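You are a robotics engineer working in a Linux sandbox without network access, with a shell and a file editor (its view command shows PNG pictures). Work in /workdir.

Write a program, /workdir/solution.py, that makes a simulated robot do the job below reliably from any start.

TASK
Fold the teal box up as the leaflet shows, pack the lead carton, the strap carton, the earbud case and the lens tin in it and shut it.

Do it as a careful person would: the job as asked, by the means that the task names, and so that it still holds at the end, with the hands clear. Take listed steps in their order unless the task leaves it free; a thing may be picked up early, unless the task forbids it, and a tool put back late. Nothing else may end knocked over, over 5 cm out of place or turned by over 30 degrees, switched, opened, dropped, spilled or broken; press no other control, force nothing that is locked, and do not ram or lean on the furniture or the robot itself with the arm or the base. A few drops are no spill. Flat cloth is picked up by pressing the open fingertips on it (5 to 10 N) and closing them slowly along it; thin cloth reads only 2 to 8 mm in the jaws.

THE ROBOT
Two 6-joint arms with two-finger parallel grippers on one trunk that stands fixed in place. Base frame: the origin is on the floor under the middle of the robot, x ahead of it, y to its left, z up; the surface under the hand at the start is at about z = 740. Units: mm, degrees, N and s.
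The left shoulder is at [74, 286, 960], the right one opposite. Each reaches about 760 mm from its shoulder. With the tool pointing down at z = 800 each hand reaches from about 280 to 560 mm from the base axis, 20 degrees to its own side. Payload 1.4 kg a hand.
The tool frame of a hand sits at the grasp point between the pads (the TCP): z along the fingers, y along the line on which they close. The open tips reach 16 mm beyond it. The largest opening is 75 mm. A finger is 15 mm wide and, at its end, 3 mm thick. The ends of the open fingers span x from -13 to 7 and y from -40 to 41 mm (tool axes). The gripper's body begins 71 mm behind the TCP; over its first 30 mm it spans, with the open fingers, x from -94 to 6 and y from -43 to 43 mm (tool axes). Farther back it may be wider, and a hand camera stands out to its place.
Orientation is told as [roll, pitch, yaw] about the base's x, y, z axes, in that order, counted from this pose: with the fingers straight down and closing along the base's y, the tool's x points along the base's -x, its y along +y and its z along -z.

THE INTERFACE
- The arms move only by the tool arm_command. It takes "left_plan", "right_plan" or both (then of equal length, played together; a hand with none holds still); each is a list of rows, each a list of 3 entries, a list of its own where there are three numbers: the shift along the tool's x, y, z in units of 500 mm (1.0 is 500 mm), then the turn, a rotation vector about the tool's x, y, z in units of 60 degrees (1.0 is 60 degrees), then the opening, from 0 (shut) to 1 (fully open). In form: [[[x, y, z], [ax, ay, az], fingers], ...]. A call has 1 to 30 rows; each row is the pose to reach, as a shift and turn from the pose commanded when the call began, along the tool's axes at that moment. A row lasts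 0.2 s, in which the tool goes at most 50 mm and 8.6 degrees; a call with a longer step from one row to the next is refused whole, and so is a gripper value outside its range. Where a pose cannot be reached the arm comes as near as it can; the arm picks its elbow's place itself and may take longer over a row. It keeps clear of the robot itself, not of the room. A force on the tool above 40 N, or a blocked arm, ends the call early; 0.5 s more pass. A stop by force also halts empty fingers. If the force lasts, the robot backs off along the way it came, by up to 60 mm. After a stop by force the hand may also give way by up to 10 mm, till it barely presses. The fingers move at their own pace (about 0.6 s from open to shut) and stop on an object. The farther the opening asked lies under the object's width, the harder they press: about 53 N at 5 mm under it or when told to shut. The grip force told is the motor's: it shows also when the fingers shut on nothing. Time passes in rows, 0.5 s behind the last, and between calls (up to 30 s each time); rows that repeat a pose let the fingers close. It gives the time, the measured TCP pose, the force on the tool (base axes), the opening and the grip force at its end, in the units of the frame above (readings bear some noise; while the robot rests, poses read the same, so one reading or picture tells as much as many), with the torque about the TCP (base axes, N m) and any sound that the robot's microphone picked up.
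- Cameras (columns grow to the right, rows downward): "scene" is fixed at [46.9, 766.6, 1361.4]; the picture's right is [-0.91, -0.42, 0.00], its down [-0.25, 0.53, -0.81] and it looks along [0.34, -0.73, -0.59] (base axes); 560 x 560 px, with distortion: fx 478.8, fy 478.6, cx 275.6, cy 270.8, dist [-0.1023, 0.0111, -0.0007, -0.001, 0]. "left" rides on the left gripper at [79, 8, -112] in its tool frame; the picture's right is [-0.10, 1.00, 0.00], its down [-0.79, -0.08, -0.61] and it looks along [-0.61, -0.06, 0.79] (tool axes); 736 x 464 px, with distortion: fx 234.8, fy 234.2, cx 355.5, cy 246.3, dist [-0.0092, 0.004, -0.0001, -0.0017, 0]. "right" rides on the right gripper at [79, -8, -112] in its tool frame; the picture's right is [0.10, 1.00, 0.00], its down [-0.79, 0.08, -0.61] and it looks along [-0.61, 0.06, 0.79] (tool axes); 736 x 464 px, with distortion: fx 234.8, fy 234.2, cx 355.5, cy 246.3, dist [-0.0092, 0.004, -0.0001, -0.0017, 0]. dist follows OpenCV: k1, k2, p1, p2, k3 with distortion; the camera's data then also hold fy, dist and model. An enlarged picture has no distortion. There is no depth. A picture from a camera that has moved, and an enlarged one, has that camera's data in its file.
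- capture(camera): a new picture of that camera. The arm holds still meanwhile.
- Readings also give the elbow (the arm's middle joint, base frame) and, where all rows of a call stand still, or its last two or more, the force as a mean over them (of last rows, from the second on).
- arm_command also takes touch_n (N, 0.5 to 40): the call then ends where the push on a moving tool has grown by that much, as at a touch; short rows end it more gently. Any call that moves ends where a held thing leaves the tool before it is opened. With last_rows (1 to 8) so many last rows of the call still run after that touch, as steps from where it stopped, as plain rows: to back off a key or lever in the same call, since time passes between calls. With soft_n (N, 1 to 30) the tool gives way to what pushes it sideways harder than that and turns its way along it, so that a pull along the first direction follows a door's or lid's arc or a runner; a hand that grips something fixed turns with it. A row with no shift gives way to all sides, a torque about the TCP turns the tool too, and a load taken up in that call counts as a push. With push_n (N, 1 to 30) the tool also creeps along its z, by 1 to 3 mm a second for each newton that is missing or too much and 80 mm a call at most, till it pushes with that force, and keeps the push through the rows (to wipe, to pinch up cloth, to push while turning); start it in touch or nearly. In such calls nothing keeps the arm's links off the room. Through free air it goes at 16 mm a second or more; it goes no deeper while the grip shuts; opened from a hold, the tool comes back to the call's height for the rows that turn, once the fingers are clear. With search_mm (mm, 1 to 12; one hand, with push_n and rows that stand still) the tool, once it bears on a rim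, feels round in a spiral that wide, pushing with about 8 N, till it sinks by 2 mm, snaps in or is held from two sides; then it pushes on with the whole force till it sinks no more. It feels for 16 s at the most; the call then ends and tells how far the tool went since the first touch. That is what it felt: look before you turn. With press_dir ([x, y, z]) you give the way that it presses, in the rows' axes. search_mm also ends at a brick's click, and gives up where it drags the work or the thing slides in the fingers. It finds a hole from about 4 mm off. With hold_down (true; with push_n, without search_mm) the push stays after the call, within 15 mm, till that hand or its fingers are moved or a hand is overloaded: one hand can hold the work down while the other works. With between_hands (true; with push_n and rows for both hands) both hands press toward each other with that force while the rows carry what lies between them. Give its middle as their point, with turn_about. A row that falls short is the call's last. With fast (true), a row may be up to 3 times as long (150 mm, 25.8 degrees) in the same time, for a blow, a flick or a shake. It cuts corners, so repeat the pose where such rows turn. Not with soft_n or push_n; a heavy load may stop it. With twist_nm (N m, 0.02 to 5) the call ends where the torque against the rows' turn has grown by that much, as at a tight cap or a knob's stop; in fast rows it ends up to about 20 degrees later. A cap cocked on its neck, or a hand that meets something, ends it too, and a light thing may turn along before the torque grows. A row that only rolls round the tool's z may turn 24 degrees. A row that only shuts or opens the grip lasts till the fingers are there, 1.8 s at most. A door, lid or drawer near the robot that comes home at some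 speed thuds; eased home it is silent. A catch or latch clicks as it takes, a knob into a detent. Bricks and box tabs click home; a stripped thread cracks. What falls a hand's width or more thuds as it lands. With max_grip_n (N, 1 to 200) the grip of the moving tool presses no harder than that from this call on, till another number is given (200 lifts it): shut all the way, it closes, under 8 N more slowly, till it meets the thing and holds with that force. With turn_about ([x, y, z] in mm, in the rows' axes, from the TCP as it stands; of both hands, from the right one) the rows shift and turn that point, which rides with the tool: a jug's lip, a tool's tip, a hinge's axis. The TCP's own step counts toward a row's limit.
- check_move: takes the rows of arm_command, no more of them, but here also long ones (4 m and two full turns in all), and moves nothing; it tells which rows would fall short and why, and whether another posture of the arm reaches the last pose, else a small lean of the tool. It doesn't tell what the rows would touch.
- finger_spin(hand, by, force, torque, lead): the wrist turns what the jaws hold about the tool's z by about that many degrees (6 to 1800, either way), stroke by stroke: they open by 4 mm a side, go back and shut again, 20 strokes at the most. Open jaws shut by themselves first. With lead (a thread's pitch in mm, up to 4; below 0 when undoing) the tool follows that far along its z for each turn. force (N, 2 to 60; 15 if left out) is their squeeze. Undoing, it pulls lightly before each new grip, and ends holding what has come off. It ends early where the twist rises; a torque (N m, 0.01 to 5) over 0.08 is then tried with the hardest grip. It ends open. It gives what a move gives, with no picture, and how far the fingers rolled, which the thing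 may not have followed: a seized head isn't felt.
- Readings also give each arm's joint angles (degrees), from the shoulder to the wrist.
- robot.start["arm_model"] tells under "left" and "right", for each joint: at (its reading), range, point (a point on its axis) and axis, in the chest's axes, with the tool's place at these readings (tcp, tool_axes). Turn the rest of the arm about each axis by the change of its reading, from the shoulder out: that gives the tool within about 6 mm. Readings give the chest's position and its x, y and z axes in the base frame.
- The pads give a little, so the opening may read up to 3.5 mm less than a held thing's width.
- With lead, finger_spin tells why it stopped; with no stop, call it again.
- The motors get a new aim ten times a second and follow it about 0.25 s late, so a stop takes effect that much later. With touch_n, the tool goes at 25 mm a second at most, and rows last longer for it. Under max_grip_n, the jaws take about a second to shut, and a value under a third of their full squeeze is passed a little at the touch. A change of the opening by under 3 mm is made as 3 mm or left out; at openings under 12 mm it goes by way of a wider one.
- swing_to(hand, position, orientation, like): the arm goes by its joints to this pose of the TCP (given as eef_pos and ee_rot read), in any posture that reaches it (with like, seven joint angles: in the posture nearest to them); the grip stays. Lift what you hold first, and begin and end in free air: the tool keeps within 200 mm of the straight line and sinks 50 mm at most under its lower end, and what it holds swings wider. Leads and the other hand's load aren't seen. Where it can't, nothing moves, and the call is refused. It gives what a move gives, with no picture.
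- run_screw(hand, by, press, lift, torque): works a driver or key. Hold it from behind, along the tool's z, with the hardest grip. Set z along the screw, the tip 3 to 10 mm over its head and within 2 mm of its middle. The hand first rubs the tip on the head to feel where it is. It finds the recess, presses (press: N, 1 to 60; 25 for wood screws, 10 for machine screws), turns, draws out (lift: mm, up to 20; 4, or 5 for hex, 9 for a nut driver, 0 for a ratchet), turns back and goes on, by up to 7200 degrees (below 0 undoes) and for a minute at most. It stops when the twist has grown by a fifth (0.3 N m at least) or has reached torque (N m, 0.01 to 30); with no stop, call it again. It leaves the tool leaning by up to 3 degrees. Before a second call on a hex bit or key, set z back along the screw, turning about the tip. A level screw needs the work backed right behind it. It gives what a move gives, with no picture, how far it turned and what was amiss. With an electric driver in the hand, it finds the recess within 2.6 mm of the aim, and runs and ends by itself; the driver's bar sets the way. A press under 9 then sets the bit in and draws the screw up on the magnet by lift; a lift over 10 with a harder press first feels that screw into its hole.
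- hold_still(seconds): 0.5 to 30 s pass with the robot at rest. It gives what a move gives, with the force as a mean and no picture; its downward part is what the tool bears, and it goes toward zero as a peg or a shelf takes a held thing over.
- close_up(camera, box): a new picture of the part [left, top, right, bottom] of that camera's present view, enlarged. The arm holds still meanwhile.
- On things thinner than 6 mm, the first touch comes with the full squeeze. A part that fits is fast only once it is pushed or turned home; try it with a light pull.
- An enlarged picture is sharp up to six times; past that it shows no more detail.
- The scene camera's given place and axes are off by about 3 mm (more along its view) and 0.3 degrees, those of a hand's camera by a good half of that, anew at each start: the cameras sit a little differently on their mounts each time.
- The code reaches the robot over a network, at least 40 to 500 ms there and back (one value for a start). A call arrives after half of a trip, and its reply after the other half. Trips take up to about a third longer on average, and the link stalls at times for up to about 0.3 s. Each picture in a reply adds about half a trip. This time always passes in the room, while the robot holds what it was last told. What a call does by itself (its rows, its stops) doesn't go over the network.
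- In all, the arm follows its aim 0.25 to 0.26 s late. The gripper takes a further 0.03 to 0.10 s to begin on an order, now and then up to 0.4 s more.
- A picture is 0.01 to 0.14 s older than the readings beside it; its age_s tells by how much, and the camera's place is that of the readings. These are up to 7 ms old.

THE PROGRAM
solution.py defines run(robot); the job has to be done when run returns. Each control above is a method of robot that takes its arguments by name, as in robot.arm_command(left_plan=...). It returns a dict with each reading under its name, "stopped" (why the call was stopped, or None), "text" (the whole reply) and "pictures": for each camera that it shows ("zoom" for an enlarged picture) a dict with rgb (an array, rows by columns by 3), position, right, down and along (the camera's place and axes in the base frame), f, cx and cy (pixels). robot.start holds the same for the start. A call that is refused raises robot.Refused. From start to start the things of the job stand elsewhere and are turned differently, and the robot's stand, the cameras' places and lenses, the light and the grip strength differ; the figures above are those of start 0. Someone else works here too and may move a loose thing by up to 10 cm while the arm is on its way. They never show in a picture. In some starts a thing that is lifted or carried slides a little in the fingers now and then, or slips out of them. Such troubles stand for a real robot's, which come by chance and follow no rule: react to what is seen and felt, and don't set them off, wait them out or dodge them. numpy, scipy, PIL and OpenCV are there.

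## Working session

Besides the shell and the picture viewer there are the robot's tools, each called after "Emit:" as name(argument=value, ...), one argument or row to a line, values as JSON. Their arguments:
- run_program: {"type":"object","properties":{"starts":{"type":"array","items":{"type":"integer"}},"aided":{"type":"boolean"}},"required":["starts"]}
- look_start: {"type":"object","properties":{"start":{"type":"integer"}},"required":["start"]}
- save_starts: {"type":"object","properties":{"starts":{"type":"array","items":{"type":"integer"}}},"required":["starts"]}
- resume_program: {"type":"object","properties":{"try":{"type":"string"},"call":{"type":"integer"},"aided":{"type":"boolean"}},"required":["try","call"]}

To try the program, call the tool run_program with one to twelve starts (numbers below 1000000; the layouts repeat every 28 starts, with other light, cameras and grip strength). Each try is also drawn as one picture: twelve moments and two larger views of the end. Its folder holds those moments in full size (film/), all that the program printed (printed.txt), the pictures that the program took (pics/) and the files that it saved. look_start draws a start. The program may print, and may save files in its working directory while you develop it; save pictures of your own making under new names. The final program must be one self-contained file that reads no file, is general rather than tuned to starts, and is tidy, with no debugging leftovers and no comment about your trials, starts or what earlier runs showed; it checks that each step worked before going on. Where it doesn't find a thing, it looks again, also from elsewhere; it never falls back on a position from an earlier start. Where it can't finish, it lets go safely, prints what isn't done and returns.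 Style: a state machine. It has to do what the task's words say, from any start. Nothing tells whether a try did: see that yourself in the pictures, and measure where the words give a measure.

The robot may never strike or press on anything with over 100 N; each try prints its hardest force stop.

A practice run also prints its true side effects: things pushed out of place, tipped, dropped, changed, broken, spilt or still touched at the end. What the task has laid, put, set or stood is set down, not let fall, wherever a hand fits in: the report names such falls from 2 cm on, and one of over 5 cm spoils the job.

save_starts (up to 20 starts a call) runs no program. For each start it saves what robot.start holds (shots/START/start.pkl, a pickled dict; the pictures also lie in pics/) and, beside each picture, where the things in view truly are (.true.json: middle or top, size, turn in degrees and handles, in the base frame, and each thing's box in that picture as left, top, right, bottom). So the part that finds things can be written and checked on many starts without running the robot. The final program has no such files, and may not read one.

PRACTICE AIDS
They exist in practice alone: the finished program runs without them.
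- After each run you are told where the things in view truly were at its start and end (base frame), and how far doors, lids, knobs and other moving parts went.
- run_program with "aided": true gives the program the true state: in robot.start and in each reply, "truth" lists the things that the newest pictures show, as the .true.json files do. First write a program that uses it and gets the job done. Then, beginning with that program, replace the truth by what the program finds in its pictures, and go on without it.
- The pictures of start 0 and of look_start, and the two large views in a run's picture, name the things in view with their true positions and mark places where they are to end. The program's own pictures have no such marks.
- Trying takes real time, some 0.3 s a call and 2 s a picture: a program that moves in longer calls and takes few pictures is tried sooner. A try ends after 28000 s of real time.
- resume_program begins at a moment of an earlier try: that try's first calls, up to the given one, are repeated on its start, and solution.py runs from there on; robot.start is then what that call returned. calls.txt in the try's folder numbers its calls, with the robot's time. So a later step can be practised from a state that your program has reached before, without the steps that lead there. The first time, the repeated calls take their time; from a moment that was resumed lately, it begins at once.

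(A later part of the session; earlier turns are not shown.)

Emit:
run_program(
  starts=[119,120,121,122,123,124,125,126,127,128,129,130],
)

```text
start 119: the program ran to its end; ended at 2419 s after 896 calls; force stops 0; side effects: none; picture: runs/132_start119/film.png
truly, at the start (base frame, mm): teal box middle [505.0, 202.0, 742.0], turned -168.0 degrees; lead carton middle [400.0, -324.0, 750.0], turned 105.0 degrees; teal box inside top [505.0, 200.0, 743.0], turned -168.0 degrees; strap carton middle [344.0, -96.0, 748.0], turned 17.0 degrees; earbud case middle [523.0, -173.0, 750.0], turned 165.0 degrees; lens tin middle [412.0, -215.0, 749.0], turned 24.0 degrees; yellow lead middle [387.0, -485.0, 742.0]; teal box right back ear middle [405.0, 77.0, 742.0], turned to -0.0 degrees (shut 90.0, open 0.0); teal box right side middle [384.0, 177.0, 742.0], turned to -0.0 degrees (shut 90.0, open 0.0); large yellow plug middle [508.0, -509.0, 744.0], turned -90.0 degrees; small red plug middle [507.0, -571.0, 744.0], turned -90.0 degrees; small yellow plug middle [507.0, -461.0, 744.0], turned -90.0 degrees; teal box right lid wing middle [436.0, -21.0, 741.0], turned to -0.0 degrees (shut 90.0, open 0.0); teal box right front ear middle [364.0, 278.0, 742.0], turned to -0.0 degrees (shut 90.0, open 0.0); teal box back wall middle [526.0, 101.0, 742.0], turned to -0.1 degrees (shut 90.0, open 0.0); pocket power bank middle [623.0, -515.0, 771.0], turned -90.0 degrees
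truly, at the end (base frame, mm): teal box middle [435.0, -33.0, 741.0], turned 1.0 degrees; lead carton middle [480.0, -59.0, 753.0], turned -179.0 degrees; teal box inside top [435.0, -31.0, 743.0], turned 1.0 degrees; strap carton middle [393.0, -62.0, 751.0], turned 2.0 degrees; earbud case middle [395.0, -6.0, 753.0], turned 178.0 degrees; lens tin middle [478.0, 3.0, 752.0], turned -154.0 degrees
truly, parts that move: teal box right back ear turns from 90 (shut) to 0 (open) degrees: -0 at the start, -27.2 to 151 on the way, 89.5 at the end; teal box right side turns from 90 (shut) to 0 (open) degrees: -0 at the start, -0 to 147.8 on the way, 89.7 at the end; teal box right lid wing turns from 90 (shut) to 0 (open) degrees: -0 at the start, -1.9 to 150.4 on the way, 88.5 at the end; teal box right front ear turns from 90 (shut) to 0 (open) degrees: -0 at the start, -26.9 to 151.7 on the way, 89.6 at the end; teal box back wall turns from 90 (shut) to 0 (open) degrees: -0.1 at the start, -9.1 to 90.5 on the way, 87.7 at the end; teal box lid turns from 90 (shut) to 0 (open) degrees: 0.1 at the start, -0.8 to 94.9 on the way, 94.9 at the end; teal box lid flap turns from 90 (shut) to 0 (open) degrees: -0 at the start, -12.7 to 99.8 on the way, 84.6 at the end; teal box left lid wing turns from 90 (shut) to 0 (open) degrees: -0 at the start, -0 to 150.9 on the way, 88.6 at the end
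The box is folded, packed and shut.

start 120: the program ran to its end; ended at 2651 s after 899 calls; force stops 0; side effects: none; picture: runs/132_start120/film.png
truly, at the start (base frame, mm): teal box middle [489.0, 246.0, 741.0], turned 3.0 degrees; lead carton middle [560.0, -9.0, 750.0], turned -21.0 degrees; teal box inside top [489.0, 248.0, 743.0], turned 3.0 degrees; strap carton middle [444.0, -24.0, 748.0], turned 129.0 degrees; earbud case middle [376.0, -189.0, 750.0], turned -145.0 degrees; lens tin middle [471.0, -222.0, 749.0], turned 22.0 degrees; teal box left side middle [366.0, 240.0, 741.0], turned to 0.0 degrees (shut 90.0, open 0.0); teal box left front ear middle [371.0, 137.0, 741.0], turned to -0.0 degrees (shut 90.0, open 0.0); teal box left back ear middle [361.0, 342.0, 741.0], turned to 0.0 degrees (shut 90.0, open 0.0); teal box front wall middle [494.0, 143.0, 741.0], turned to -0.0 degrees (shut 90.0, open 0.0); teal box wall top middle [496.0, 113.0, 741.0], turned to -0.0 degrees (shut 90.0, open 0.0); teal box back wall middle [484.0, 349.0, 741.0], turned to -0.0 degrees (shut 90.0, open 0.0); teal box inner wall middle [497.0, 84.0, 741.0], turned to -0.0 degrees (shut 90.0, open 0.0); teal box left lid wing middle [366.0, 444.0, 741.0], turned to 0.0 degrees (shut 90.0, open 0.0); teal box lid middle [479.0, 447.0, 741.0], turned to 0.0 degrees (shut 90.0, open 0.0); teal box right side middle [612.0, 252.0, 741.0], turned to 0.0 degrees (shut 90.0, open 0.0)
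truly, at the end (base frame, mm): teal box middle [416.0, -22.0, 741.0], turned 2.0 degrees; lead carton middle [460.0, -49.0, 753.0], turned 2.0 degrees; strap carton middle [373.0, -55.0, 751.0], turned 3.0 degrees; earbud case middle [373.0, 3.0, 753.0], turned -177.0 degrees; lens tin middle [460.0, 12.0, 752.0], turned 106.0 degrees
truly, parts that move: teal box left side turns from 90 (shut) to 0 (open) degrees: 0 at the start, 0 to 154.8 on the way, 89.8 at the end; teal box left front ear turns from 90 (shut) to 0 (open) degrees: -0 at the start, -50.4 to 151 on the way, 89.6 at the end; teal box left back ear turns from 90 (shut) to 0 (open) degrees: 0 at the start, -50.7 to 152.9 on the way, 89.5 at the end; teal box front wall turns from 90 (shut) to 0 (open) degrees: -0 at the start, -1.7 to 90.6 on the way, 89.5 at the end; teal box wall top turns from 90 (shut) to 0 (open) degrees: -0 at the start, -0.2 to 88.1 on the way, 85.5 at the end; teal box back wall turns from 90 (shut) to 0 (open) degrees: -0 at the start, -16.3 to 90.5 on the way, 87.7 at the end; teal box inner wall turns from 90 (shut) to 0 (open) degrees: -0 at the start, -0.1 to 131.7 on the way, 93.7 at the end; teal box left lid wing turns from 90 (shut) to 0 (open) degrees: 0 at the start, 0 to 151.3 on the way, 88.7 at the end
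Trouble in 'fold the near side wall': the strap carton is no longer where it was.
Trouble in 'fold the near side wall': the left hand has lost what it held.
The box is folded, packed and shut.

start 121: the program ran to its end; ended at 2258 s after 821 calls; force stops 0; side effects: none; picture: runs/132_start121/film.png
truly, at the start (base frame, mm): teal box middle [458.0, 20.0, 742.0], turned 14.0 degrees; lead carton middle [567.0, -281.0, 750.0], turned 11.0 degrees; teal box inside top [458.0, 22.0, 743.0], turned 14.0 degrees; strap carton middle [431.0, -235.0, 748.0], turned -114.0 degrees; earbud case middle [673.0, -199.0, 750.0], turned 43.0 degrees; lens tin middle [368.0, -323.0, 749.0], turned -74.0 degrees; teal box left side middle [339.0, -10.0, 742.0], turned to -0.0 degrees (shut 90.0, open 0.0); teal box left back ear middle [314.0, 90.0, 742.0], turned to -0.0 degrees (shut 90.0, open 0.0); teal box left front ear middle [364.0, -109.0, 742.0], turned to -0.0 degrees (shut 90.0, open 0.0); teal box left lid wing middle [300.0, 191.0, 741.0], turned to 0.0 degrees (shut 90.0, open 0.0); teal box back wall middle [433.0, 120.0, 742.0], turned to -0.1 degrees (shut 90.0, open 0.0); teal box front wall middle [483.0, -80.0, 742.0], turned to 0.0 degrees (shut 90.0, open 0.0); teal box inner wall middle [497.0, -138.0, 742.0], turned to 0.0 degrees (shut 90.0, open 0.0); teal box wall top middle [490.0, -109.0, 742.0], turned to -0.0 degrees (shut 90.0, open 0.0); teal box lid middle [410.0, 215.0, 741.0], turned to 0.1 degrees (shut 90.0, open 0.0); yellow lead middle [437.0, -535.0, 742.0]
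truly, at the end (base frame, mm): teal box middle [413.0, -37.0, 741.0], turned 0.0 degrees; lead carton middle [451.0, -61.0, 753.0], turned -2.0 degrees; strap carton middle [372.0, -65.0, 751.0], turned -178.0 degrees; earbud case middle [373.0, -7.0, 753.0], turned 1.0 degrees; lens tin middle [456.0, -2.0, 752.0], turned 15.0 degrees
truly, parts that move: teal box left side turns from 90 (shut) to 0 (open) degrees: -0 at the start, -0 to 154.2 on the way, 89.7 at the end; teal box left back ear turns from 90 (shut) to 0 (open) degrees: -0 at the start, -48.3 to 151.7 on the way, 89.5 at the end; teal box left front ear turns from 90 (shut) to 0 (open) degrees: -0 at the start, -48 to 150.6 on the way, 89.6 at the end; teal box left lid wing turns from 90 (shut) to 0 (open) degrees: 0 at the start, 0 to 152.1 on the way, 88.7 at the end; teal box back wall turns from 90 (shut) to 0 (open) degrees: -0.1 at the start, -8.4 to 90.5 on the way, 87.7 at the end; teal box front wall turns from 90 (shut) to 0 (open) degrees: 0 at the start, -2.2 to 90.6 on the way, 89.5 at the end; teal box inner wall turns from 90 (shut) to 0 (open) degrees: 0 at the start, -0.1 to 125.5 on the way, 93.6 at the end; teal box wall top turns from 90 (shut) to 0 (open) degrees: -0 at the start, -0.2 to 88.9 on the way, 85.8 at the end
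The box is folded, packed and shut.

start 122: the program ran to its end; ended at 2252 s after 839 calls; force stops 0; side effects: none; picture: runs/132_start122/film.png
truly, at the start (base frame, mm): teal box middle [523.0, 106.0, 741.0], turned 16.0 degrees; lead carton middle [466.0, -158.0, 750.0], turned 32.0 degrees; teal box inside top [522.0, 107.0, 743.0], turned 16.0 degrees; strap carton middle [382.0, -235.0, 748.0], turned 3.0 degrees; earbud case middle [596.0, -134.0, 750.0], turned 117.0 degrees; lens tin middle [556.0, -216.0, 749.0], turned -125.0 degrees; teal box left side middle [404.0, 72.0, 741.0], turned to 0.0 degrees (shut 90.0, open 0.0); teal box left back ear middle [376.0, 171.0, 741.0], turned to 0.0 degrees (shut 90.0, open 0.0); teal box left front ear middle [433.0, -27.0, 741.0], turned to -0.0 degrees (shut 90.0, open 0.0); teal box left lid wing middle [359.0, 272.0, 741.0], turned to 0.0 degrees (shut 90.0, open 0.0); yellow lead middle [437.0, -435.0, 742.0]; teal box back wall middle [494.0, 205.0, 741.0], turned to -0.0 degrees (shut 90.0, open 0.0); teal box front wall middle [551.0, 6.0, 741.0], turned to -0.0 degrees (shut 90.0, open 0.0); teal box lid middle [468.0, 299.0, 741.0], turned to 0.0 degrees (shut 90.0, open 0.0); teal box wall top middle [559.0, -22.0, 741.0], turned to -0.0 degrees (shut 90.0, open 0.0); teal box inner wall middle [567.0, -51.0, 741.0], turned to -0.0 degrees (shut 90.0, open 0.0)
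truly, at the end (base frame, mm): teal box middle [437.0, -42.0, 741.0], turned 0.0 degrees; lead carton middle [480.0, -69.0, 753.0], turned -1.0 degrees; teal box inside top [437.0, -40.0, 743.0], turned 0.0 degrees; strap carton middle [393.0, -71.0, 751.0], turned 1.0 degrees; earbud case middle [394.0, -13.0, 753.0], turned 1.0 degrees; lens tin middle [478.0, -5.0, 752.0], turned 63.0 degrees
truly, parts that move: teal box left side turns from 90 (shut) to 0 (open) degrees: 0 at the start, 0 to 154.3 on the way, 90.2 at the end; teal box left back ear turns from 90 (shut) to 0 (open) degrees: 0 at the start, -48.8 to 151.3 on the way, 89.5 at the end; teal box left front ear turns from 90 (shut) to 0 (open) degrees: -0 at the start, -48.5 to 151.6 on the way, 89.6 at the end; teal box left lid wing turns from 90 (shut) to 0 (open) degrees: 0 at the start, 0 to 151.8 on the way, 88.2 at the end; teal box back wall turns from 90 (shut) to 0 (open) degrees: -0 at the start, -5.7 to 90.5 on the way, 87.7 at the end; teal box front wall turns from 90 (shut) to 0 (open) degrees: -0 at the start, -2.1 to 90.6 on the way, 89.5 at the end; teal box lid turns from 90 (shut) to 0 (open) degrees: 0 at the start, -0.7 to 94.9 on the way, 94.9 at the end; teal box wall top turns from 90 (shut) to 0 (open) degrees: -0 at the start, -0.1 to 87.6 on the way, 85.3 at the end
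The box is folded, packed and shut.

start 123: the program ran to its end; ended at 2520 s after 946 calls; force stops 1, the hardest at 40 N; side effects: none; picture: runs/132_start123/film.png
truly, at the start (base frame, mm): teal box middle [506.0, 214.0, 742.0], turned -18.0 degrees; lead carton middle [659.0, -133.0, 750.0], turned 50.0 degrees; teal box inside top [507.0, 216.0, 743.0], turned -18.0 degrees; strap carton middle [431.0, -84.0, 748.0], turned 88.0 degrees; earbud case middle [538.0, -169.0, 750.0], turned -142.0 degrees; lens tin middle [537.0, -90.0, 749.0], turned 98.0 degrees; teal box left front ear middle [357.0, 155.0, 742.0], turned to -0.0 degrees (shut 90.0, open 0.0); teal box left side middle [389.0, 253.0, 742.0], turned to -0.0 degrees (shut 90.0, open 0.0); teal box front wall middle [474.0, 116.0, 742.0], turned to 0.0 degrees (shut 90.0, open 0.0); teal box wall top middle [465.0, 88.0, 742.0], turned to -0.0 degrees (shut 90.0, open 0.0); teal box inner wall middle [455.0, 60.0, 742.0], turned to 0.0 degrees (shut 90.0, open 0.0); teal box left back ear middle [421.0, 350.0, 742.0], turned to -0.0 degrees (shut 90.0, open 0.0); teal box back wall middle [538.0, 312.0, 742.0], turned to -0.1 degrees (shut 90.0, open 0.0); teal box right front ear middle [591.0, 78.0, 742.0], turned to -0.0 degrees (shut 90.0, open 0.0); teal box right side middle [623.0, 176.0, 742.0], turned to -0.0 degrees (shut 90.0, open 0.0); teal box left lid wing middle [464.0, 443.0, 741.0], turned to -0.0 degrees (shut 90.0, open 0.0)
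truly, at the end (base frame, mm): teal box middle [420.0, -48.0, 741.0], turned 1.0 degrees; lead carton middle [466.0, -75.0, 753.0], turned 0.0 degrees; teal box inside top [420.0, -46.0, 743.0], turned 1.0 degrees; strap carton middle [380.0, -79.0, 751.0], turned 1.0 degrees; earbud case middle [373.0, -22.0, 753.0], turned -179.0 degrees; lens tin middle [462.0, -18.0, 752.0], turned -148.0 degrees
truly, parts that move: teal box left front ear turns from 90 (shut) to 0 (open) degrees: -0 at the start, -30.6 to 151.4 on the way, 89.6 at the end; teal box left side turns from 90 (shut) to 0 (open) degrees: -0 at the start, -0 to 149.2 on the way, 89.7 at the end; teal box front wall turns from 90 (shut) to 0 (open) degrees: 0 at the start, -2.5 to 90.6 on the way, 89.5 at the end; teal box wall top turns from 90 (shut) to 0 (open) degrees: -0 at the start, -0.2 to 88.4 on the way, 86.1 at the end; teal box inner wall turns from 90 (shut) to 0 (open) degrees: 0 at the start, 0 to 126.9 on the way, 93.4 at the end; teal box left back ear turns from 90 (shut) to 0 (open) degrees: -0 at the start, -31 to 150 on the way, 89.5 at the end; teal box back wall turns from 90 (shut) to 0 (open) degrees: -0.1 at the start, -1.5 to 90.5 on the way, 87.8 at the end; teal box right front ear turns from 90 (shut) to 0 (open) degrees: -0 at the start, -32.8 to 151.6 on the way, 89.6 at the end
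Trouble in 'fold the near side wall': a move ended early: stopped in row 1 (left hand): the force on the tool passed its limit at 40 N (the readings are from after the stop); the commanded pose is now the measured one.
Trouble in 'turn the near back ear in': the box does not come to its place.
The box is folded, packed and shut.

start 124: the program ran to its end; ended at 2684 s after 898 calls; force stops 1, the hardest at 40 N; side effects: none; picture: runs/132_start124/film.png
truly, at the start (base frame, mm): teal box middle [436.0, 150.0, 741.0], turned -14.0 degrees; lead carton middle [489.0, -225.0, 750.0], turned -101.0 degrees; teal box inside top [436.0, 152.0, 743.0], turned -14.0 degrees; strap carton middle [325.0, -96.0, 748.0], turned -114.0 degrees; earbud case middle [497.0, -125.0, 750.0], turned -131.0 degrees; lens tin middle [342.0, -189.0, 749.0], turned -72.0 degrees; teal box left front ear middle [291.0, 81.0, 741.0], turned to -0.0 degrees (shut 90.0, open 0.0); teal box left side middle [317.0, 181.0, 741.0], turned to 0.0 degrees (shut 90.0, open 0.0); teal box inner wall middle [395.0, -7.0, 741.0], turned to -0.0 degrees (shut 90.0, open 0.0); teal box front wall middle [410.0, 50.0, 741.0], turned to -0.0 degrees (shut 90.0, open 0.0); teal box wall top middle [403.0, 21.0, 741.0], turned to -0.0 degrees (shut 90.0, open 0.0); yellow lead middle [387.0, -435.0, 742.0]; teal box left back ear middle [342.0, 280.0, 741.0], turned to 0.0 degrees (shut 90.0, open 0.0); small yellow plug middle [507.0, -411.0, 744.0], turned -90.0 degrees; teal box right front ear middle [529.0, 20.0, 741.0], turned to -0.0 degrees (shut 90.0, open 0.0); teal box back wall middle [462.0, 250.0, 741.0], turned to -0.0 degrees (shut 90.0, open 0.0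)
truly, at the end (base frame, mm): teal box middle [431.0, -53.0, 741.0], turned -1.0 degrees; lead carton middle [474.0, -79.0, 753.0], turned 0.0 degrees; teal box inside top [431.0, -51.0, 743.0], turned -1.0 degrees; strap carton middle [386.0, -83.0, 751.0], turned 179.0 degrees; earbud case middle [391.0, -26.0, 753.0], turned 178.0 degrees; lens tin middle [479.0, -19.0, 752.0], turned 76.0 degrees
truly, parts that move: teal box left front ear turns from 90 (shut) to 0 (open) degrees: -0 at the start, -27.8 to 151.8 on the way, 89.6 at the end; teal box left side turns from 90 (shut) to 0 (open) degrees: 0 at the start, 0 to 148.4 on the way, 89.8 at the end; teal box inner wall turns from 90 (shut) to 0 (open) degrees: -0 at the start, -0.1 to 131 on the way, 93.7 at the end; teal box front wall turns from 90 (shut) to 0 (open) degrees: -0 at the start, -1.3 to 90.6 on the way, 89.5 at the end; teal box wall top turns from 90 (shut) to 0 (open) degrees: -0 at the start, -0.2 to 88.5 on the way, 85.6 at the end; teal box left back ear turns from 90 (shut) to 0 (open) degrees: 0 at the start, -27.9 to 151.6 on the way, 89.5 at the end; teal box right front ear turns from 90 (shut) to 0 (open) degrees: -0 at the start, -27.1 to 152.1 on the way, 89.6 at the end; teal box back wall turns from 90 (shut) to 0 (open) degrees: -0 at the start, -1.8 to 90.5 on the way, 87.7 at the end
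Trouble in 'fold the front wall': a move ended early: stopped in row 1 (right hand): the force on the tool passed its limit at 40 N (the readings are from after the stop); the commanded pose is now the measured one.
Trouble in 'lock the front wall': the inner wall has not come in over the ears.
The box is folded, packed and shut.

start 125: the program ran to its end; ended at 2557 s after 931 calls; force stops 0; side effects: none; picture: runs/132_start125/film.png
truly, at the start (base frame, mm): teal box middle [408.0, 222.0, 741.0], turned -2.0 degrees; lead carton middle [307.0, 8.0, 752.0], turned 44.0 degrees; teal box inside top [409.0, 224.0, 743.0], turned -2.0 degrees; strap carton middle [447.0, -49.0, 748.0], turned 55.0 degrees; earbud case middle [327.0, -90.0, 750.0], turned 180.0 degrees; lens tin middle [569.0, -43.0, 749.0], turned 65.0 degrees; yellow lead middle [387.0, -385.0, 742.0]; teal box left side middle [285.0, 227.0, 741.0], turned to 0.0 degrees (shut 90.0, open 0.0); small red plug middle [507.0, -471.0, 744.0], turned -90.0 degrees; large yellow plug middle [508.0, -409.0, 744.0], turned -90.0 degrees; teal box left front ear middle [281.0, 125.0, 741.0], turned to -0.0 degrees (shut 90.0, open 0.0); teal box front wall middle [404.0, 119.0, 741.0], turned to -0.0 degrees (shut 90.0, open 0.0); teal box left back ear middle [290.0, 330.0, 741.0], turned to 0.0 degrees (shut 90.0, open 0.0); teal box back wall middle [413.0, 325.0, 741.0], turned to 0.0 degrees (shut 90.0, open 0.0); small yellow plug middle [507.0, -361.0, 744.0], turned -90.0 degrees; teal box wall top middle [403.0, 89.0, 741.0], turned to 0.0 degrees (shut 90.0, open 0.0)
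truly, at the end (base frame, mm): teal box middle [421.0, -51.0, 741.0], turned -2.0 degrees; lead carton middle [463.0, -78.0, 753.0], turned -3.0 degrees; teal box inside top [421.0, -50.0, 743.0], turned -2.0 degrees; strap carton middle [380.0, -77.0, 751.0], turned -2.0 degrees; earbud case middle [378.0, -19.0, 753.0], turned 177.0 degrees; lens tin middle [472.0, -17.0, 752.0], turned -149.0 degrees
truly, parts that move: teal box left side turns from 90 (shut) to 0 (open) degrees: 0 at the start, 0 to 153.1 on the way, 89.7 at the end; teal box left front ear turns from 90 (shut) to 0 (open) degrees: -0 at the start, -44.4 to 151.3 on the way, 89.6 at the end; teal box front wall turns from 90 (shut) to 0 (open) degrees: -0 at the start, -1.6 to 90.6 on the way, 89.5 at the end; teal box left back ear turns from 90 (shut) to 0 (open) degrees: 0 at the start, -44.7 to 151.1 on the way, 89.5 at the end; teal box back wall turns from 90 (shut) to 0 (open) degrees: 0 at the start, -4.2 to 90.5 on the way, 87.8 at the end; teal box wall top turns from 90 (shut) to 0 (open) degrees: 0 at the start, -0.1 to 88.3 on the way, 85.1 at the end; teal box inner wall turns from 90 (shut) to 0 (open) degrees: 0 at the start, -0.1 to 131.8 on the way, 94.1 at the end; teal box right front ear turns from 90 (shut) to 0 (open) degrees: -0 at the start, -28.5 to 151.8 on the way, 89.6 at the end
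The box is folded, packed and shut.

start 126: the program ran to its end; ended at 2500 s after 849 calls; force stops 0; side effects: none; picture: runs/132_start126/film.png
truly, at the start (base frame, mm): teal box middle [552.0, 134.0, 741.0], turned 28.0 degrees; lead carton middle [452.0, -122.0, 750.0], turned 84.0 degrees; teal box inside top [551.0, 135.0, 743.0], turned 28.0 degrees; strap carton middle [648.0, -208.0, 748.0], turned 71.0 degrees; earbud case middle [765.0, -116.0, 750.0], turned 33.0 degrees; lens tin middle [535.0, -136.0, 749.0], turned 38.0 degrees; teal box left back ear middle [395.0, 165.0, 741.0], turned to 0.0 degrees (shut 90.0, open 0.0); teal box left side middle [444.0, 75.0, 741.0], turned to 0.0 degrees (shut 90.0, open 0.0); teal box left lid wing middle [356.0, 260.0, 741.0], turned to 0.0 degrees (shut 90.0, open 0.0); teal box left front ear middle [493.0, -15.0, 741.0], turned to -0.0 degrees (shut 90.0, open 0.0); teal box back wall middle [503.0, 225.0, 741.0], turned to -0.0 degrees (shut 90.0, open 0.0); teal box lid middle [456.0, 311.0, 741.0], turned to -0.0 degrees (shut 90.0, open 0.0); teal box front wall middle [601.0, 43.0, 741.0], turned to -0.0 degrees (shut 90.0, open 0.0); yellow lead middle [487.0, -435.0, 742.0]; teal box wall top middle [616.0, 17.0, 741.0], turned to -0.0 degrees (shut 90.0, open 0.0); teal box lid flap middle [412.0, 393.0, 741.0], turned to 0.0 degrees (shut 90.0, open 0.0)
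truly, at the end (base frame, mm): teal box middle [434.0, -28.0, 741.0], turned 3.0 degrees; lead carton middle [480.0, -50.0, 753.0], turned 3.0 degrees; teal box inside top [434.0, -26.0, 743.0], turned 3.0 degrees; earbud case middle [397.0, 0.0, 753.0], turned 3.0 degrees; lens tin middle [472.0, 9.0, 752.0], turned 171.0 degrees
truly, parts that move: teal box left back ear turns from 90 (shut) to 0 (open) degrees: 0 at the start, -64.1 to 152.9 on the way, 89.5 at the end; teal box left side turns from 90 (shut) to 0 (open) degrees: 0 at the start, 0 to 159.3 on the way, 91 at the end; teal box left lid wing turns from 90 (shut) to 0 (open) degrees: 0 at the start, 0 to 152.3 on the way, 89.1 at the end; teal box left front ear turns from 90 (shut) to 0 (open) degrees: -0 at the start, -63.9 to 152 on the way, 89.6 at the end; teal box back wall turns from 90 (shut) to 0 (open) degrees: -0 at the start, -8.9 to 90.5 on the way, 87.7 at the end; teal box lid turns from 90 (shut) to 0 (open) degrees: -0 at the start, -0.6 to 94.9 on the way, 94.9 at the end; teal box front wall turns from 90 (shut) to 0 (open) degrees: -0 at the start, -4.9 to 90.7 on the way, 89.5 at the end; teal box wall top turns from 90 (shut) to 0 (open) degrees: -0 at the start, -0.2 to 87.5 on the way, 84.7 at the end
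The box is folded, packed and shut.

start 127: the program ran to its end; ended at 2530 s after 881 calls; force stops 0; side effects: none; picture: runs/132_start127/film.png
truly, at the start (base frame, mm): teal box middle [503.0, 228.0, 741.0], turned -13.0 degrees; lead carton middle [417.0, -166.0, 750.0], turned 10.0 degrees; teal box inside top [504.0, 229.0, 743.0], turned -13.0 degrees; strap carton middle [390.0, -9.0, 748.0], turned 159.0 degrees; earbud case middle [631.0, -14.0, 750.0], turned -103.0 degrees; lens tin middle [504.0, -85.0, 749.0], turned 103.0 degrees; teal box left side middle [383.0, 255.0, 741.0], turned to 0.0 degrees (shut 90.0, open 0.0); teal box left front ear middle [360.0, 155.0, 741.0], turned to -0.0 degrees (shut 90.0, open 0.0); teal box left back ear middle [406.0, 355.0, 741.0], turned to 0.0 degrees (shut 90.0, open 0.0); teal box front wall middle [480.0, 127.0, 741.0], turned to -0.0 degrees (shut 90.0, open 0.0); teal box wall top middle [474.0, 98.0, 741.0], turned to -0.0 degrees (shut 90.0, open 0.0); teal box inner wall middle [467.0, 69.0, 741.0], turned to -0.0 degrees (shut 90.0, open 0.0); teal box back wall middle [526.0, 328.0, 741.0], turned to -0.0 degrees (shut 90.0, open 0.0); teal box left lid wing middle [439.0, 452.0, 741.0], turned to 0.0 degrees (shut 90.0, open 0.0); yellow lead middle [437.0, -335.0, 742.0]; teal box right side middle [623.0, 200.0, 741.0], turned to 0.0 degrees (shut 90.0, open 0.0)
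truly, at the end (base frame, mm): teal box middle [438.0, -35.0, 741.0], turned 1.0 degrees; lead carton middle [483.0, -58.0, 753.0], turned 0.0 degrees; teal box inside top [438.0, -33.0, 743.0], turned 1.0 degrees; strap carton middle [394.0, -63.0, 751.0], turned -179.0 degrees; earbud case middle [395.0, -5.0, 753.0], turned -179.0 degrees; lens tin middle [486.0, 2.0, 752.0], turned -86.0 degrees
truly, parts that move: teal box left side turns from 90 (shut) to 0 (open) degrees: 0 at the start, 0 to 152.1 on the way, 89.7 at the end; teal box left front ear turns from 90 (shut) to 0 (open) degrees: -0 at the start, -41 to 151.7 on the way, 89.6 at the end; teal box left back ear turns from 90 (shut) to 0 (open) degrees: 0 at the start, -41.4 to 150.1 on the way, 89.5 at the end; teal box front wall turns from 90 (shut) to 0 (open) degrees: -0 at the start, -2.4 to 90.6 on the way, 89.5 at the end; teal box wall top turns from 90 (shut) to 0 (open) degrees: -0 at the start, -0.2 to 87.9 on the way, 85.5 at the end; teal box inner wall turns from 90 (shut) to 0 (open) degrees: -0 at the start, -0 to 134.8 on the way, 94.2 at the end; teal box back wall turns from 90 (shut) to 0 (open) degrees: -0 at the start, -3.4 to 90.5 on the way, 87.8 at the end; teal box left lid wing turns from 90 (shut) to 0 (open) degrees: 0 at the start, 0 to 150.9 on the way, 88.1 at the end
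The box is folded, packed and shut.

start 128: the program ran to its end; ended at 2680 s after 906 calls; force stops 0; side effects: none; picture: runs/132_start128/film.png
truly, at the start (base frame, mm): teal box middle [389.0, 210.0, 742.0], turned 11.0 degrees; lead carton middle [424.0, -203.0, 750.0], turned 160.0 degrees; teal box inside top [389.0, 212.0, 743.0], turned 11.0 degrees; strap carton middle [587.0, 56.0, 748.0], turned -97.0 degrees; earbud case middle [383.0, -83.0, 750.0], turned 99.0 degrees; lens tin middle [317.0, -201.0, 749.0], turned -45.0 degrees; teal box left front ear middle [289.0, 85.0, 742.0], turned to -0.0 degrees (shut 90.0, open 0.0); teal box left side middle [268.0, 186.0, 742.0], turned to -0.0 degrees (shut 90.0, open 0.0); teal box front wall middle [409.0, 109.0, 742.0], turned to 0.0 degrees (shut 90.0, open 0.0); teal box wall top middle [415.0, 79.0, 742.0], turned to -0.0 degrees (shut 90.0, open 0.0); teal box inner wall middle [421.0, 50.0, 742.0], turned to 0.0 degrees (shut 90.0, open 0.0); teal box left back ear middle [248.0, 286.0, 742.0], turned to -0.0 degrees (shut 90.0, open 0.0); teal box back wall middle [369.0, 311.0, 742.0], turned to -0.1 degrees (shut 90.0, open 0.0); teal box right front ear middle [530.0, 133.0, 742.0], turned to -0.0 degrees (shut 90.0, open 0.0); teal box right side middle [510.0, 234.0, 742.0], turned to -0.0 degrees (shut 90.0, open 0.0); teal box left lid wing middle [239.0, 388.0, 741.0], turned to 0.0 degrees (shut 90.0, open 0.0)
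truly, at the end (base frame, mm): teal box middle [405.0, -42.0, 741.0], turned -1.0 degrees; lead carton middle [293.0, -314.0, 750.0], turned -180.0 degrees; teal box inside top [405.0, -40.0, 743.0], turned -1.0 degrees; strap carton middle [437.0, -241.0, 748.0], turned 179.0 degrees; earbud case middle [354.0, -241.0, 750.0], turned -2.0 degrees; lens tin middle [284.0, -242.0, 749.0], turned 41.0 degrees
truly, parts that move: teal box left front ear turns from 90 (shut) to 0 (open) degrees: -0 at the start, -33.9 to 151.5 on the way, 89.6 at the end; teal box left side turns from 90 (shut) to 0 (open) degrees: -0 at the start, -0 to 150.1 on the way, 89 at the end; teal box front wall turns from 90 (shut) to 0 (open) degrees: 0 at the start, -1.1 to 90.9 on the way, 89.6 at the end; teal box wall top turns from 90 (shut) to 0 (open) degrees: -0 at the start, -0.2 to 88.4 on the way, 77.5 at the end; teal box inner wall turns from 90 (shut) to 0 (open) degrees: 0 at the start, -0.4 to 130.7 on the way, 101.5 at the end; teal box left back ear turns from 90 (shut) to 0 (open) degrees: -0 at the start, -34.3 to 151.3 on the way, 88.9 at the end; teal box back wall turns from 90 (shut) to 0 (open) degrees: -0.1 at the start, -2.5 to 90.5 on the way, 34.6 at the end; teal box right front ear turns from 90 (shut) to 0 (open) degrees: -0 at the start, -21 to 151.7 on the way, 89.6 at the end
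Trouble in 'lock the front wall': the inner wall has not come in over the ears.
Trouble in 'pack the things': the right hand cannot reach [ 355. -112.  830.].
Trouble in 'pack the things': the right hand cannot reach [ 355. -113.  830.].
Trouble in 'pack the things': the right hand cannot reach [ 355. -113.  830.].
Trouble in 'pack the things': the right hand cannot reach [ 355. -113.  830.].
Trouble in 'pack the things': the right hand cannot reach [ 355. -113.  830.].
Trouble in 'pack the things': the right hand cannot reach [ 355. -113.  830.].
Trouble in 'pack the things': the right hand cannot reach [ 355. -112.  830.].
Trouble in 'pack the things': the right hand cannot reach [ 355. -113.  830.].
Not done: pack the things, shut the lid.

start 129: the program ran to its end; ended at 2457 s after 890 calls; force stops 0; side effects: none; picture: runs/132_start129/film.png
truly, at the start (base frame, mm): teal box middle [465.0, 149.0, 741.0], turned 31.0 degrees; lead carton middle [382.0, -224.0, 750.0], turned -108.0 degrees; teal box inside top [464.0, 151.0, 743.0], turned 31.0 degrees; strap carton middle [477.0, -112.0, 748.0], turned 139.0 degrees; earbud case middle [574.0, -110.0, 750.0], turned 10.0 degrees; lens tin middle [650.0, -168.0, 749.0], turned -102.0 degrees; yellow lead middle [437.0, -485.0, 742.0]; teal box left back ear middle [307.0, 175.0, 741.0], turned to 0.0 degrees (shut 90.0, open 0.0); teal box left side middle [359.0, 86.0, 741.0], turned to 0.0 degrees (shut 90.0, open 0.0); teal box left lid wing middle [264.0, 268.0, 741.0], turned to 0.0 degrees (shut 90.0, open 0.0); teal box left front ear middle [411.0, -2.0, 741.0], turned to -0.0 degrees (shut 90.0, open 0.0); teal box back wall middle [412.0, 238.0, 741.0], turned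 to -0.0 degrees (shut 90.0, open 0.0); large yellow plug middle [558.0, -509.0, 744.0], turned -90.0 degrees; small red plug middle [557.0, -571.0, 744.0], turned -90.0 degrees; small yellow plug middle [557.0, -461.0, 744.0], turned -90.0 degrees; teal box lid middle [362.0, 322.0, 741.0], turned to -0.0 degrees (shut 90.0, open 0.0)
truly, at the end (base frame, mm): teal box middle [434.0, -28.0, 741.0], turned -2.0 degrees; lead carton middle [480.0, -55.0, 753.0], turned 179.0 degrees; teal box inside top [434.0, -26.0, 743.0], turned -2.0 degrees; strap carton middle [393.0, -55.0, 751.0], turned 179.0 degrees; earbud case middle [397.0, 1.0, 753.0], turned -1.0 degrees; lens tin middle [477.0, 6.0, 752.0], turned -62.0 degrees
truly, parts that move: teal box left back ear turns from 90 (shut) to 0 (open) degrees: 0 at the start, -45.4 to 151.5 on the way, 89.5 at the end; teal box left side turns from 90 (shut) to 0 (open) degrees: 0 at the start, 0 to 153.3 on the way, 89.8 at the end; teal box left lid wing turns from 90 (shut) to 0 (open) degrees: 0 at the start, 0 to 151.6 on the way, 88.7 at the end; teal box left front ear turns from 90 (shut) to 0 (open) degrees: -0 at the start, -45.1 to 151.3 on the way, 89.6 at the end; teal box back wall turns from 90 (shut) to 0 (open) degrees: -0 at the start, -1.7 to 90.5 on the way, 87.7 at the end; teal box lid turns from 90 (shut) to 0 (open) degrees: -0 at the start, -0.7 to 94.9 on the way, 94.9 at the end; teal box front wall turns from 90 (shut) to 0 (open) degrees: -0 at the start, -1.7 to 90.6 on the way, 89.5 at the end; teal box right back ear turns from 90 (shut) to 0 (open) degrees: 0 at the start, -34.3 to 150.9 on the way, 89.5 at the end
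The box is folded, packed and shut.

start 130: the program ran to its end; ended at 2320 s after 858 calls; force stops 0; side effects: none; picture: runs/132_start130/film.png
truly, at the start (base frame, mm): teal box middle [454.0, 107.0, 742.0], turned 170.0 degrees; lead carton middle [364.0, -331.0, 750.0], turned 145.0 degrees; teal box inside top [454.0, 105.0, 743.0], turned 170.0 degrees; strap carton middle [256.0, -303.0, 748.0], turned 67.0 degrees; earbud case middle [546.0, -336.0, 750.0], turned 54.0 degrees; lens tin middle [556.0, -248.0, 749.0], turned 50.0 degrees; teal box right back ear middle [315.0, 28.0, 742.0], turned to -0.0 degrees (shut 90.0, open 0.0); teal box right lid wing middle [308.0, -75.0, 741.0], turned to -0.0 degrees (shut 90.0, open 0.0); teal box right side middle [333.0, 129.0, 742.0], turned to -0.0 degrees (shut 90.0, open 0.0); teal box lid flap middle [402.0, -183.0, 741.0], turned to -0.0 degrees (shut 90.0, open 0.0); teal box back wall middle [436.0, 5.0, 742.0], turned to -0.1 degrees (shut 90.0, open 0.0); teal box lid middle [419.0, -92.0, 741.0], turned to 0.1 degrees (shut 90.0, open 0.0); teal box right front ear middle [352.0, 229.0, 742.0], turned to -0.0 degrees (shut 90.0, open 0.0); yellow lead middle [337.0, -485.0, 742.0]; small yellow plug middle [457.0, -461.0, 744.0], turned -90.0 degrees; teal box front wall middle [473.0, 208.0, 742.0], turned to 0.0 degrees (shut 90.0, open 0.0)
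truly, at the end (base frame, mm): teal box middle [429.0, -70.0, 741.0], turned 2.0 degrees; lead carton middle [475.0, -98.0, 753.0], turned -178.0 degrees; teal box inside top [429.0, -68.0, 743.0], turned 2.0 degrees; strap carton middle [390.0, -103.0, 751.0], turned 3.0 degrees; earbud case middle [390.0, -45.0, 753.0], turned 1.0 degrees; lens tin middle [473.0, -35.0, 752.0], turned 141.0 degrees
truly, parts that move: teal box right back ear turns from 90 (shut) to 0 (open) degrees: -0 at the start, -20.2 to 151.6 on the way, 89.6 at the end; teal box right lid wing turns from 90 (shut) to 0 (open) degrees: -0 at the start, -2.6 to 151.4 on the way, 89.1 at the end; teal box right side turns from 90 (shut) to 0 (open) degrees: -0 at the start, -0 to 145.2 on the way, 89.7 at the end; teal box lid flap turns from 90 (shut) to 0 (open) degrees: -0 at the start, -4.9 to 103.9 on the way, 84.9 at the end; teal box back wall turns from 90 (shut) to 0 (open) degrees: -0.1 at the start, -2.5 to 90.5 on the way, 87.7 at the end; teal box lid turns from 90 (shut) to 0 (open) degrees: 0.1 at the start, -0.6 to 94.8 on the way, 94.8 at the end; teal box right front ear turns from 90 (shut) to 0 (open) degrees: -0 at the start, -20 to 151.8 on the way, 89.6 at the end; teal box front wall turns from 90 (shut) to 0 (open) degrees: 0 at the start, -1.4 to 90.6 on the way, 89.5 at the end
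The box is folded, packed and shut.
```

```bash
cd /workdir && sed -n 330,640p src/e_folds.py; grep -n swing_to runs/132_start128/calls.txt | tr '\n' ';'
```

```text
        grip = Grip(bench, name, spot, come_from, camera_side, lean)
        first = last = angle + np.clip(goal - angle, -ahead, ahead)
        if arm.reaches(bench.box, [grip.ready({name: first}, 50), grip.ready({name: first}), grip.at({name: first})], spare):
            for further in np.linspace(first, goal, int(abs(goal - first) / 8) + 2)[1:]:
                if not arm.reaches(bench.box, [grip.at({name: further})], spare):
                    break
                last = further
            if last == goal:
                return grip, first, last
            plans.append((grip, first, last))
    if not plans:
        raise Trouble(f"the {arm.name} hand cannot reach the {name}")
    return min(plans, key=lambda plan: abs(goal - plan[2]))


def twist(bench, arm, grip, first, last):
    """Turn a gripped panel on its crease, let the crease set, and let the panel go."""
    name, rest = grip.name, max(last * KEPT, first)
    note(name, first, last, np.degrees(np.arcsin(grip.frame.R[:, 2] @ PANELS[name].outward)))
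    bench.move(arm, *[grip.at({name: angle}) for angle in np.linspace(first, last, 12)], grip.at({name: last}))
    bench.wait()
    note("twisted", arm.opening, (arm.joints - arm.aim)[-1])
    bench.check_grip(arm)
    bench.move(arm, *[grip.at({name: angle}) for angle in np.linspace(last, rest, 6)])
    let_go(bench, arm, grip, {name: rest}, back=50)


def fold_ear(bench, name):
    """Turn an ear inwards; the other hand holds the box."""
    ear, end = PANELS[name], name.split()[1]
    side = PANELS[ear.parent]
    arm, holder, held = (bench.right, bench.left, V * 200) if end == "front" else (bench.left, bench.right, vec(15, -160, 0))
    leans = (0, 10, -10, 20) if ear.parent == "left side" else (10, 16, 0, 22)     # keeps the finger's back off the wall
    set_up(bench, name if end == "front" else "back ears")
    bench.examine({name: EAR}, from_above(name))
    bench.hold(holder, held, 12)
    for _ in range(2):
        if bench.angles[name] < STANDS + 4:
            spot = side.hinge + side.outward * 28 + ear.outward * 113
            grip, first, last = twist_plan(bench, arm, name, spot, side.outward, 152, leans)
            grasp(bench, arm, grip, {name: first}, back=50)
            twist(bench, arm, grip, first, last)


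ROLL_OVER = Flap({"top": 0.2, "inner": 0.8}, vec(0, -187.5), NEAR)


def hold_by_back(bench):
    """Have the left hand hold the box down, well away from the front wall; returns the force told."""
    if bench.angles["back"] > 15:
        return bench.press_on(bench.left, At(vec(0, 50, CARD + 2), turn(U, -15) @ leaning(NEAR, 12), 0.0), 20)
    return bench.hold(bench.left, V * 110, 20, leans=(30, 35, 25, 20))


def raise_front(bench):
    """Fold the front wall up by the edge of its roll-over."""
    arm, holder, flap = bench.right, bench.left, ROLL_OVER

    def hinges(front, slope):
        return {"front": front, **flap.bent(slope - front)}

    def way(option):
        top, lean = option
        return take_options(flap, 15, lean) + [
            Grip(bench, "inner", flap.edge - flap.out * 12, flap.out, NEAR, lean).at(hinges(90, top))]

    def at(front, slope, push, down):
        point = grip.at(hinges(front, slope), push=V * push - W * down)
        return point._replace(lever=bench.panel("front", front=front)(PANELS["top"].hinge) - point.tip)

    set_up(bench, "front")
    get_hold_of(bench, arm, Flap(flap.hinges, flap.edge + NEAR * 22, NEAR))     # the finger's back passes between the ears
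    force = hold_by_back(bench)
    top, lean = bench.choose(arm, way, product((110, 105, 100, 95), (0, 8, 16, 24)))
    note("front", top, lean)
    grip = take(bench, arm, flap, 15, lean)
    up = [at(a, np.interp(a, (0, 45), (75, top)), np.interp(a, (0, 35), (0, 6)), 4) for a in range(9, 91, 9)]
    bench.against(arm, up, holder, force, speed=4, spin=3)
    bench.wait(5)
    down = [at(a, top - (90 - a) * 0.6, np.interp(a, (53, 90), (0, 4)), 2) for a in (80, 70, 60, 53)]
    bench.against(arm, down, holder, force, speed=5, spin=4)
    let_go(bench, arm, grip, hinges(53, top - 22))
    bench.angles.update(front=43, top=8, inner=33)


# front wall, its top, inner wall, the finger's distance from the crease, the hand's tilt, its opening, its push
ROLL = ((62, 6, 40, 38, 20, 56, 1.5), (75, 8, 50, 38, 20, 56, 3), (83, 11, 62, 38, 20, 56, 3), (88, 15, 75, 38, 20, 56, 4),
        (90, 15, 95, 38, 15, 52, 5), (90, 15, 110, 39, 8, 46, 6), (90, 18, 125, 41, 0, 40, 6))


def roll_over(bench, arm, along):
    """Push the inner wall over the ears and down, with the front wall between the open fingers."""
    def rolling(front, top, inner, radius, tilt, gap, push, off=0.0):
        frame = bench.panel("inner", front=front, top=top, inner=inner)
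        return finger(frame(along + V * (-136.3 - radius) - W * (off + 1.5)), turn(U, tilt) @ leaning(NEAR, -10),
                      V, gap, frame.R[:, 2] * push)

    now = [bench.angles["front"], *ROLL_OVER.bent(ROLL_OVER.angle(bench)).values()]
    bench.travel(arm, rolling(*now, 60, 20, 56, 0, 15))
    bench.look(arm)
    bench.move(arm, rolling(*now, 38, 20, 56, 0, 12))
    bench.arms.settle(arm)
    bench.move(arm, rolling(*now, 38, 20, 56, 0), *[rolling(*np.maximum(now, stop[:3]), *stop[3:]) for stop in ROLL],
               speed=5, spin=3)


def astride_wall(height, gap, push=0.0, v=-73.4):
    """The way point for the fingers on both sides of the double wall; at its lowest the gripper's body bears on it."""
    R = leaning(NEAR, -25)
    return At(NEAR * 65 + vec(0, v, height), R, gap, -W * push, R @ vec(-85, 0, -87) * (height < 20))


def come_astride(bench):
    bench.travel(bench.right, astride_wall(90, 32.0))
    bench.look(bench.right)
    bench.move(bench.right, astride_wall(26, 32.0), speed=10)


def press_home(bench):
    """Press the double wall all the way down, with the fingers off it, and come away."""
    bench.move(bench.right, At(gap=17.0), At(), astride_wall(15, 17.0, 24), speed=3)
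    bench.wait(3)
    bench.move(bench.right, astride_wall(22, 17.0), At(gap=26.0), At(), astride_wall(90, 26.0))
    bench.pinches = 0


def press_front(bench):
    """Each hold on the locked wall works it up a little; this undoes that."""
    come_astride(bench)
    press_home(bench)


def lock_front(bench):
    """Roll the inner wall in, and press the double wall down till its tabs click home."""
    arm = bench.right
    set_up(bench, "front")
    hold_by_back(bench)
    if bench.angles["front"] < UPRIGHT:
        bench.arms.clicks = 0
        roll_over(bench, arm, NEAR * 65)
        bench.angles.update(front=55, top=20, inner=80)
        bench.move(arm, astride_wall(26, 30.0, 5, v=-66), speed=4)
    else:
        come_astride(bench)
    bench.move(arm, *[astride_wall(26, 0.0)] * 5, speed=4)
    note("pinched", arm.opening, bench.arms.clicks)
    if not 5 < arm.opening < 14:
        raise Trouble("the inner wall has not come in over the ears")
    bench.wait(3)
    bench.move(arm, *[At(gap=13.0)] * 3)
    for push in (14, 20, 24, 27, 27, 27):
        if bench.arms.clicks < 2:
            bench.move(arm, *[astride_wall(15, 13.0, push)] * 4, speed=3)
            bench.move(arm, *[At(gap=0.0)] * 5, *[At(gap=13.0)] * 5)
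            note("press", push, arm.tip_in(bench.box).t, arm.force, arm.opening, bench.arms.clicks)
    press_home(bench)
    if bench.arms.clicks:
        bench.angles.update(LOCKED)


def on_front(gap=0.0, lean=15, along=0.0):
    """The way point for a hold on the locked front wall."""
    return At(vec(along, -73.4, 26), leaning(NEAR, lean), gap, ZERO)


def take_front(bench, arm, at):
    bench.pinches += 1
    bench.travel(arm, drawn_back(at._replace(gap=40.0), 70))
    bench.look(arm)
    bench.move(arm, drawn_back(at._replace(gap=40.0), 45), at._replace(gap=40.0))
    bench.arms.settle(arm)
    bench.move(arm, *[at] * 4)
    bench.check_grip(arm, 9.0)


def leave_front(bench, arm, at):
    bench.move(arm, at, at._replace(gap=40.0), At(), At(), drawn_back(at._replace(gap=40.0), 70))


def present(bench, name):
    """Have the right hand hold the box by its front wall, where a step needs it."""
    arm = bench.right
    clear_way(bench)
    if bench.pinches > 4 and arm.reaches(bench.box, [astride_wall(CLEAR, 0.0), astride_wall(15, 0.0, 24)]):
        press_front(bench)
    take_front(bench, arm, on_front())
    bench.carry(arm, stance(bench, name))
    bench.move(arm, At(push=-W * 10))
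    bench.check_grip(arm, 9.0)


def hands_off(bench):
    bench.park(bench.left)
    leave_front(bench, bench.right, on_front())


def stand_tray(bench):
    """Have the box stand where it is packed and shut, with the hands free."""
    distance, angle = apart(bench.box, stance(bench, "lid"))
    if distance > 22 or angle > 7:
        present(bench, "lid")
        hands_off(bench)
        bench.locate()
    if bench.pinches:
        press_front(bench)
        bench.park(bench.right)


def crease_back(bench):
    """Tip the tray over the back wall's crease, so that the lid comes off the table."""
    arm, hinge = bench.left, PANELS["back"].hinge

    def tipped(at, angle, push=0.0):
        frame = Frame.about(hinge, turn(U, -angle)) @ Frame(at.R, at.tip)
        return At(frame.t, frame.R, at.gap, -W * push, hinge - frame.t)

    def way(option):
        at = on_front(0.0, *option)
        return drawn_back(at, 70), at, tipped(at, 40), tipped(at, 80)

    set_up(bench, "front")
    at = on_front(0.0, *bench.choose(arm, way, product((15, 20, 25, 10), (-20, -40))))
    take_front(bench, arm, at)
    bench.move(arm, *[tipped(at, a, 1 + a * 0.11) for a in range(8, 81, 8)], speed=12, spin=4)
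    bench.wait()
    bench.move(arm, *[tipped(at, a, max(0, (a - 45) / 4)) for a in range(70, -1, -10)], speed=14, spin=5)
    leave_front(bench, arm, at)
    bench.angles["back"] = 33


def behind_lid(bench, back, lid, distance, slope, push=0.0, off=0.0):
    """The way point for the shut fingertips on the lid's outside, that far from its crease."""
    frame = bench.panel("lid", back=back, lid=lid)
    return At(frame(vec(0, 129.7 + distance, -3 - off)), turn(U, slope - 90) @ leaning(NEAR, 30), 0.0, frame.R[:, 2] * push)


def go_behind_lid(bench, distance):
    """Bring the left hand's fingertips close behind the lid."""
    arm, near = bench.left, behind_lid(bench, bench.angles["back"], bench.angles["lid"], distance, 21, off=16)
    away = drawn_back(near, 165 - distance / 2)
    bench.travel(arm, bench.drawn_in(arm, away._replace(tip=away.tip + V * 20)), 210)
    bench.move(arm, drawn_back(near, 60), near)


def raise_back(bench):
    """Stand the back wall up by the lid, and let its crease set."""
    arm = bench.left
    present(bench, "lid")
    go_behind_lid(bench, 120)
    back, lid = bench.angles["back"], bench.angles["lid"]
    way = [(back, lid, 120, 21, 0), (50, 5, 110, 22, 1), (70, 15, 80, 25, 2), (80, 21, 60, 28, 3), (90, 26, 48, 30, 3.5)]
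    bench.move(arm, *[behind_lid(bench, *stop) for stop in way], speed=10)
    bench.wait()
    way = [(70, 20, 70, 25, 1), (50, 15, 100, 22, 0), (35, 8, 120, 21, 0)]
    bench.move(arm, *[behind_lid(bench, *stop) for stop in way], speed=14)
    bench.move(arm, drawn_back(behind_lid(bench, *way[-1]), 100))
    bench.angles.update(back=44, lid=10)
    bench.back_set = True
    bench.rise(arm, 250)
    hands_off(bench)


def off_lid_edge(bench, grip, angles, gap):
    """The way point in front of a grip on the lid's edge, as far from it as the arm reaches."""
    def way(option):
        return [grip.at(angles, gap, back=option[0])._replace(tip=grip.at(angles, back=option[0]).tip + NEAR * option[1])]

    return way(bench.choose(bench.left, way, product((110, 95, 80, 65, 50), (0, 20, -20))))[0]


def take_lid_edge(bench, grip, angles):
    """Close the left hand on a panel that hangs on the lid."""
    arm = bench.left
    bench.arms.swing(bench.box, {arm: off_lid_edge(bench, grip, angles, 44.0)})
    close_on(bench, arm, grip, angles)


def fold_wing(bench, name):
    """Turn a wing in, so far that it will slip inside the side wall; the hand leans so as not to jam on the lid."""
    arm = bench.left
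    present(bench, name)
    for _ in range(2):
        if bench.angles[name] < WING_IN:
            grip, first, last = twist_plan(bench, arm, name, PANELS[name].outward * 122 + V * 238, V, 152, (-15, -8, 0))
            take_lid_edge(bench, grip, {name: first})
            twist(bench, arm, grip, first, last)
            bench.move(arm, off_lid_edge(bench, grip, {}, 30.0))
    hands_off(bench)


def fold_flap(bench):
    """Crease the lid's flap so far only that it will still press on the inner wall."""
    arm, grip, names = bench.left, Grip(bench, "flap", vec(0, 300), V, NEAR, 20), ("back", "lid", "flap")
    present(bench, "lid")
    take_lid_edge(bench, grip, {})
    first, last, rest = vec(*[bench.angles[name] for name in names]), vec(22, 3, 104), vec(34, 9, 57)
    bench.move(arm, *[grip.at(dict(zip(names, stop))) for stop in np.linspace(first, last, 7)[1:]], speed=15)
    bench.wait(5)
    bench.move(arm, *[grip.at(dict(zip(names, stop))) for stop in np.linspace(last, rest, 4)[1:]])
    let_go(bench, arm, grip, dict(zip(names, rest)), back=40, gap=36.0)
    bench.move(arm, At(bench.tip(arm) + vec(-30, 70, 30), turn(U, -45) @ grip.at().R))
    hands_off(bench)
618:618 1689.7 s swing_to;622:622 1700.7 s swing_to;806:806 2335.9 s swing_to;809:809 2339.2 s swing_to;819:819 2382.0 s swing_to;822:822 2385.3 s swing_to;832:832 2428.2 s swing_to;835:835 2431.6 s swing_to;845:845 2474.4 s swing_to;848:848 2477.7 s swing_to;858:858 2519.6 s swing_to;861:861 2523.0 s swing_to;871:871 2563.7 s swing_to;874:874 2566.9 s swing_to;884:884 2607.7 s swing_to;887:887 2611.1 s swing_to;897:897 2652.4 s swing_to;900:900 2655.7 s swing_to;
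```

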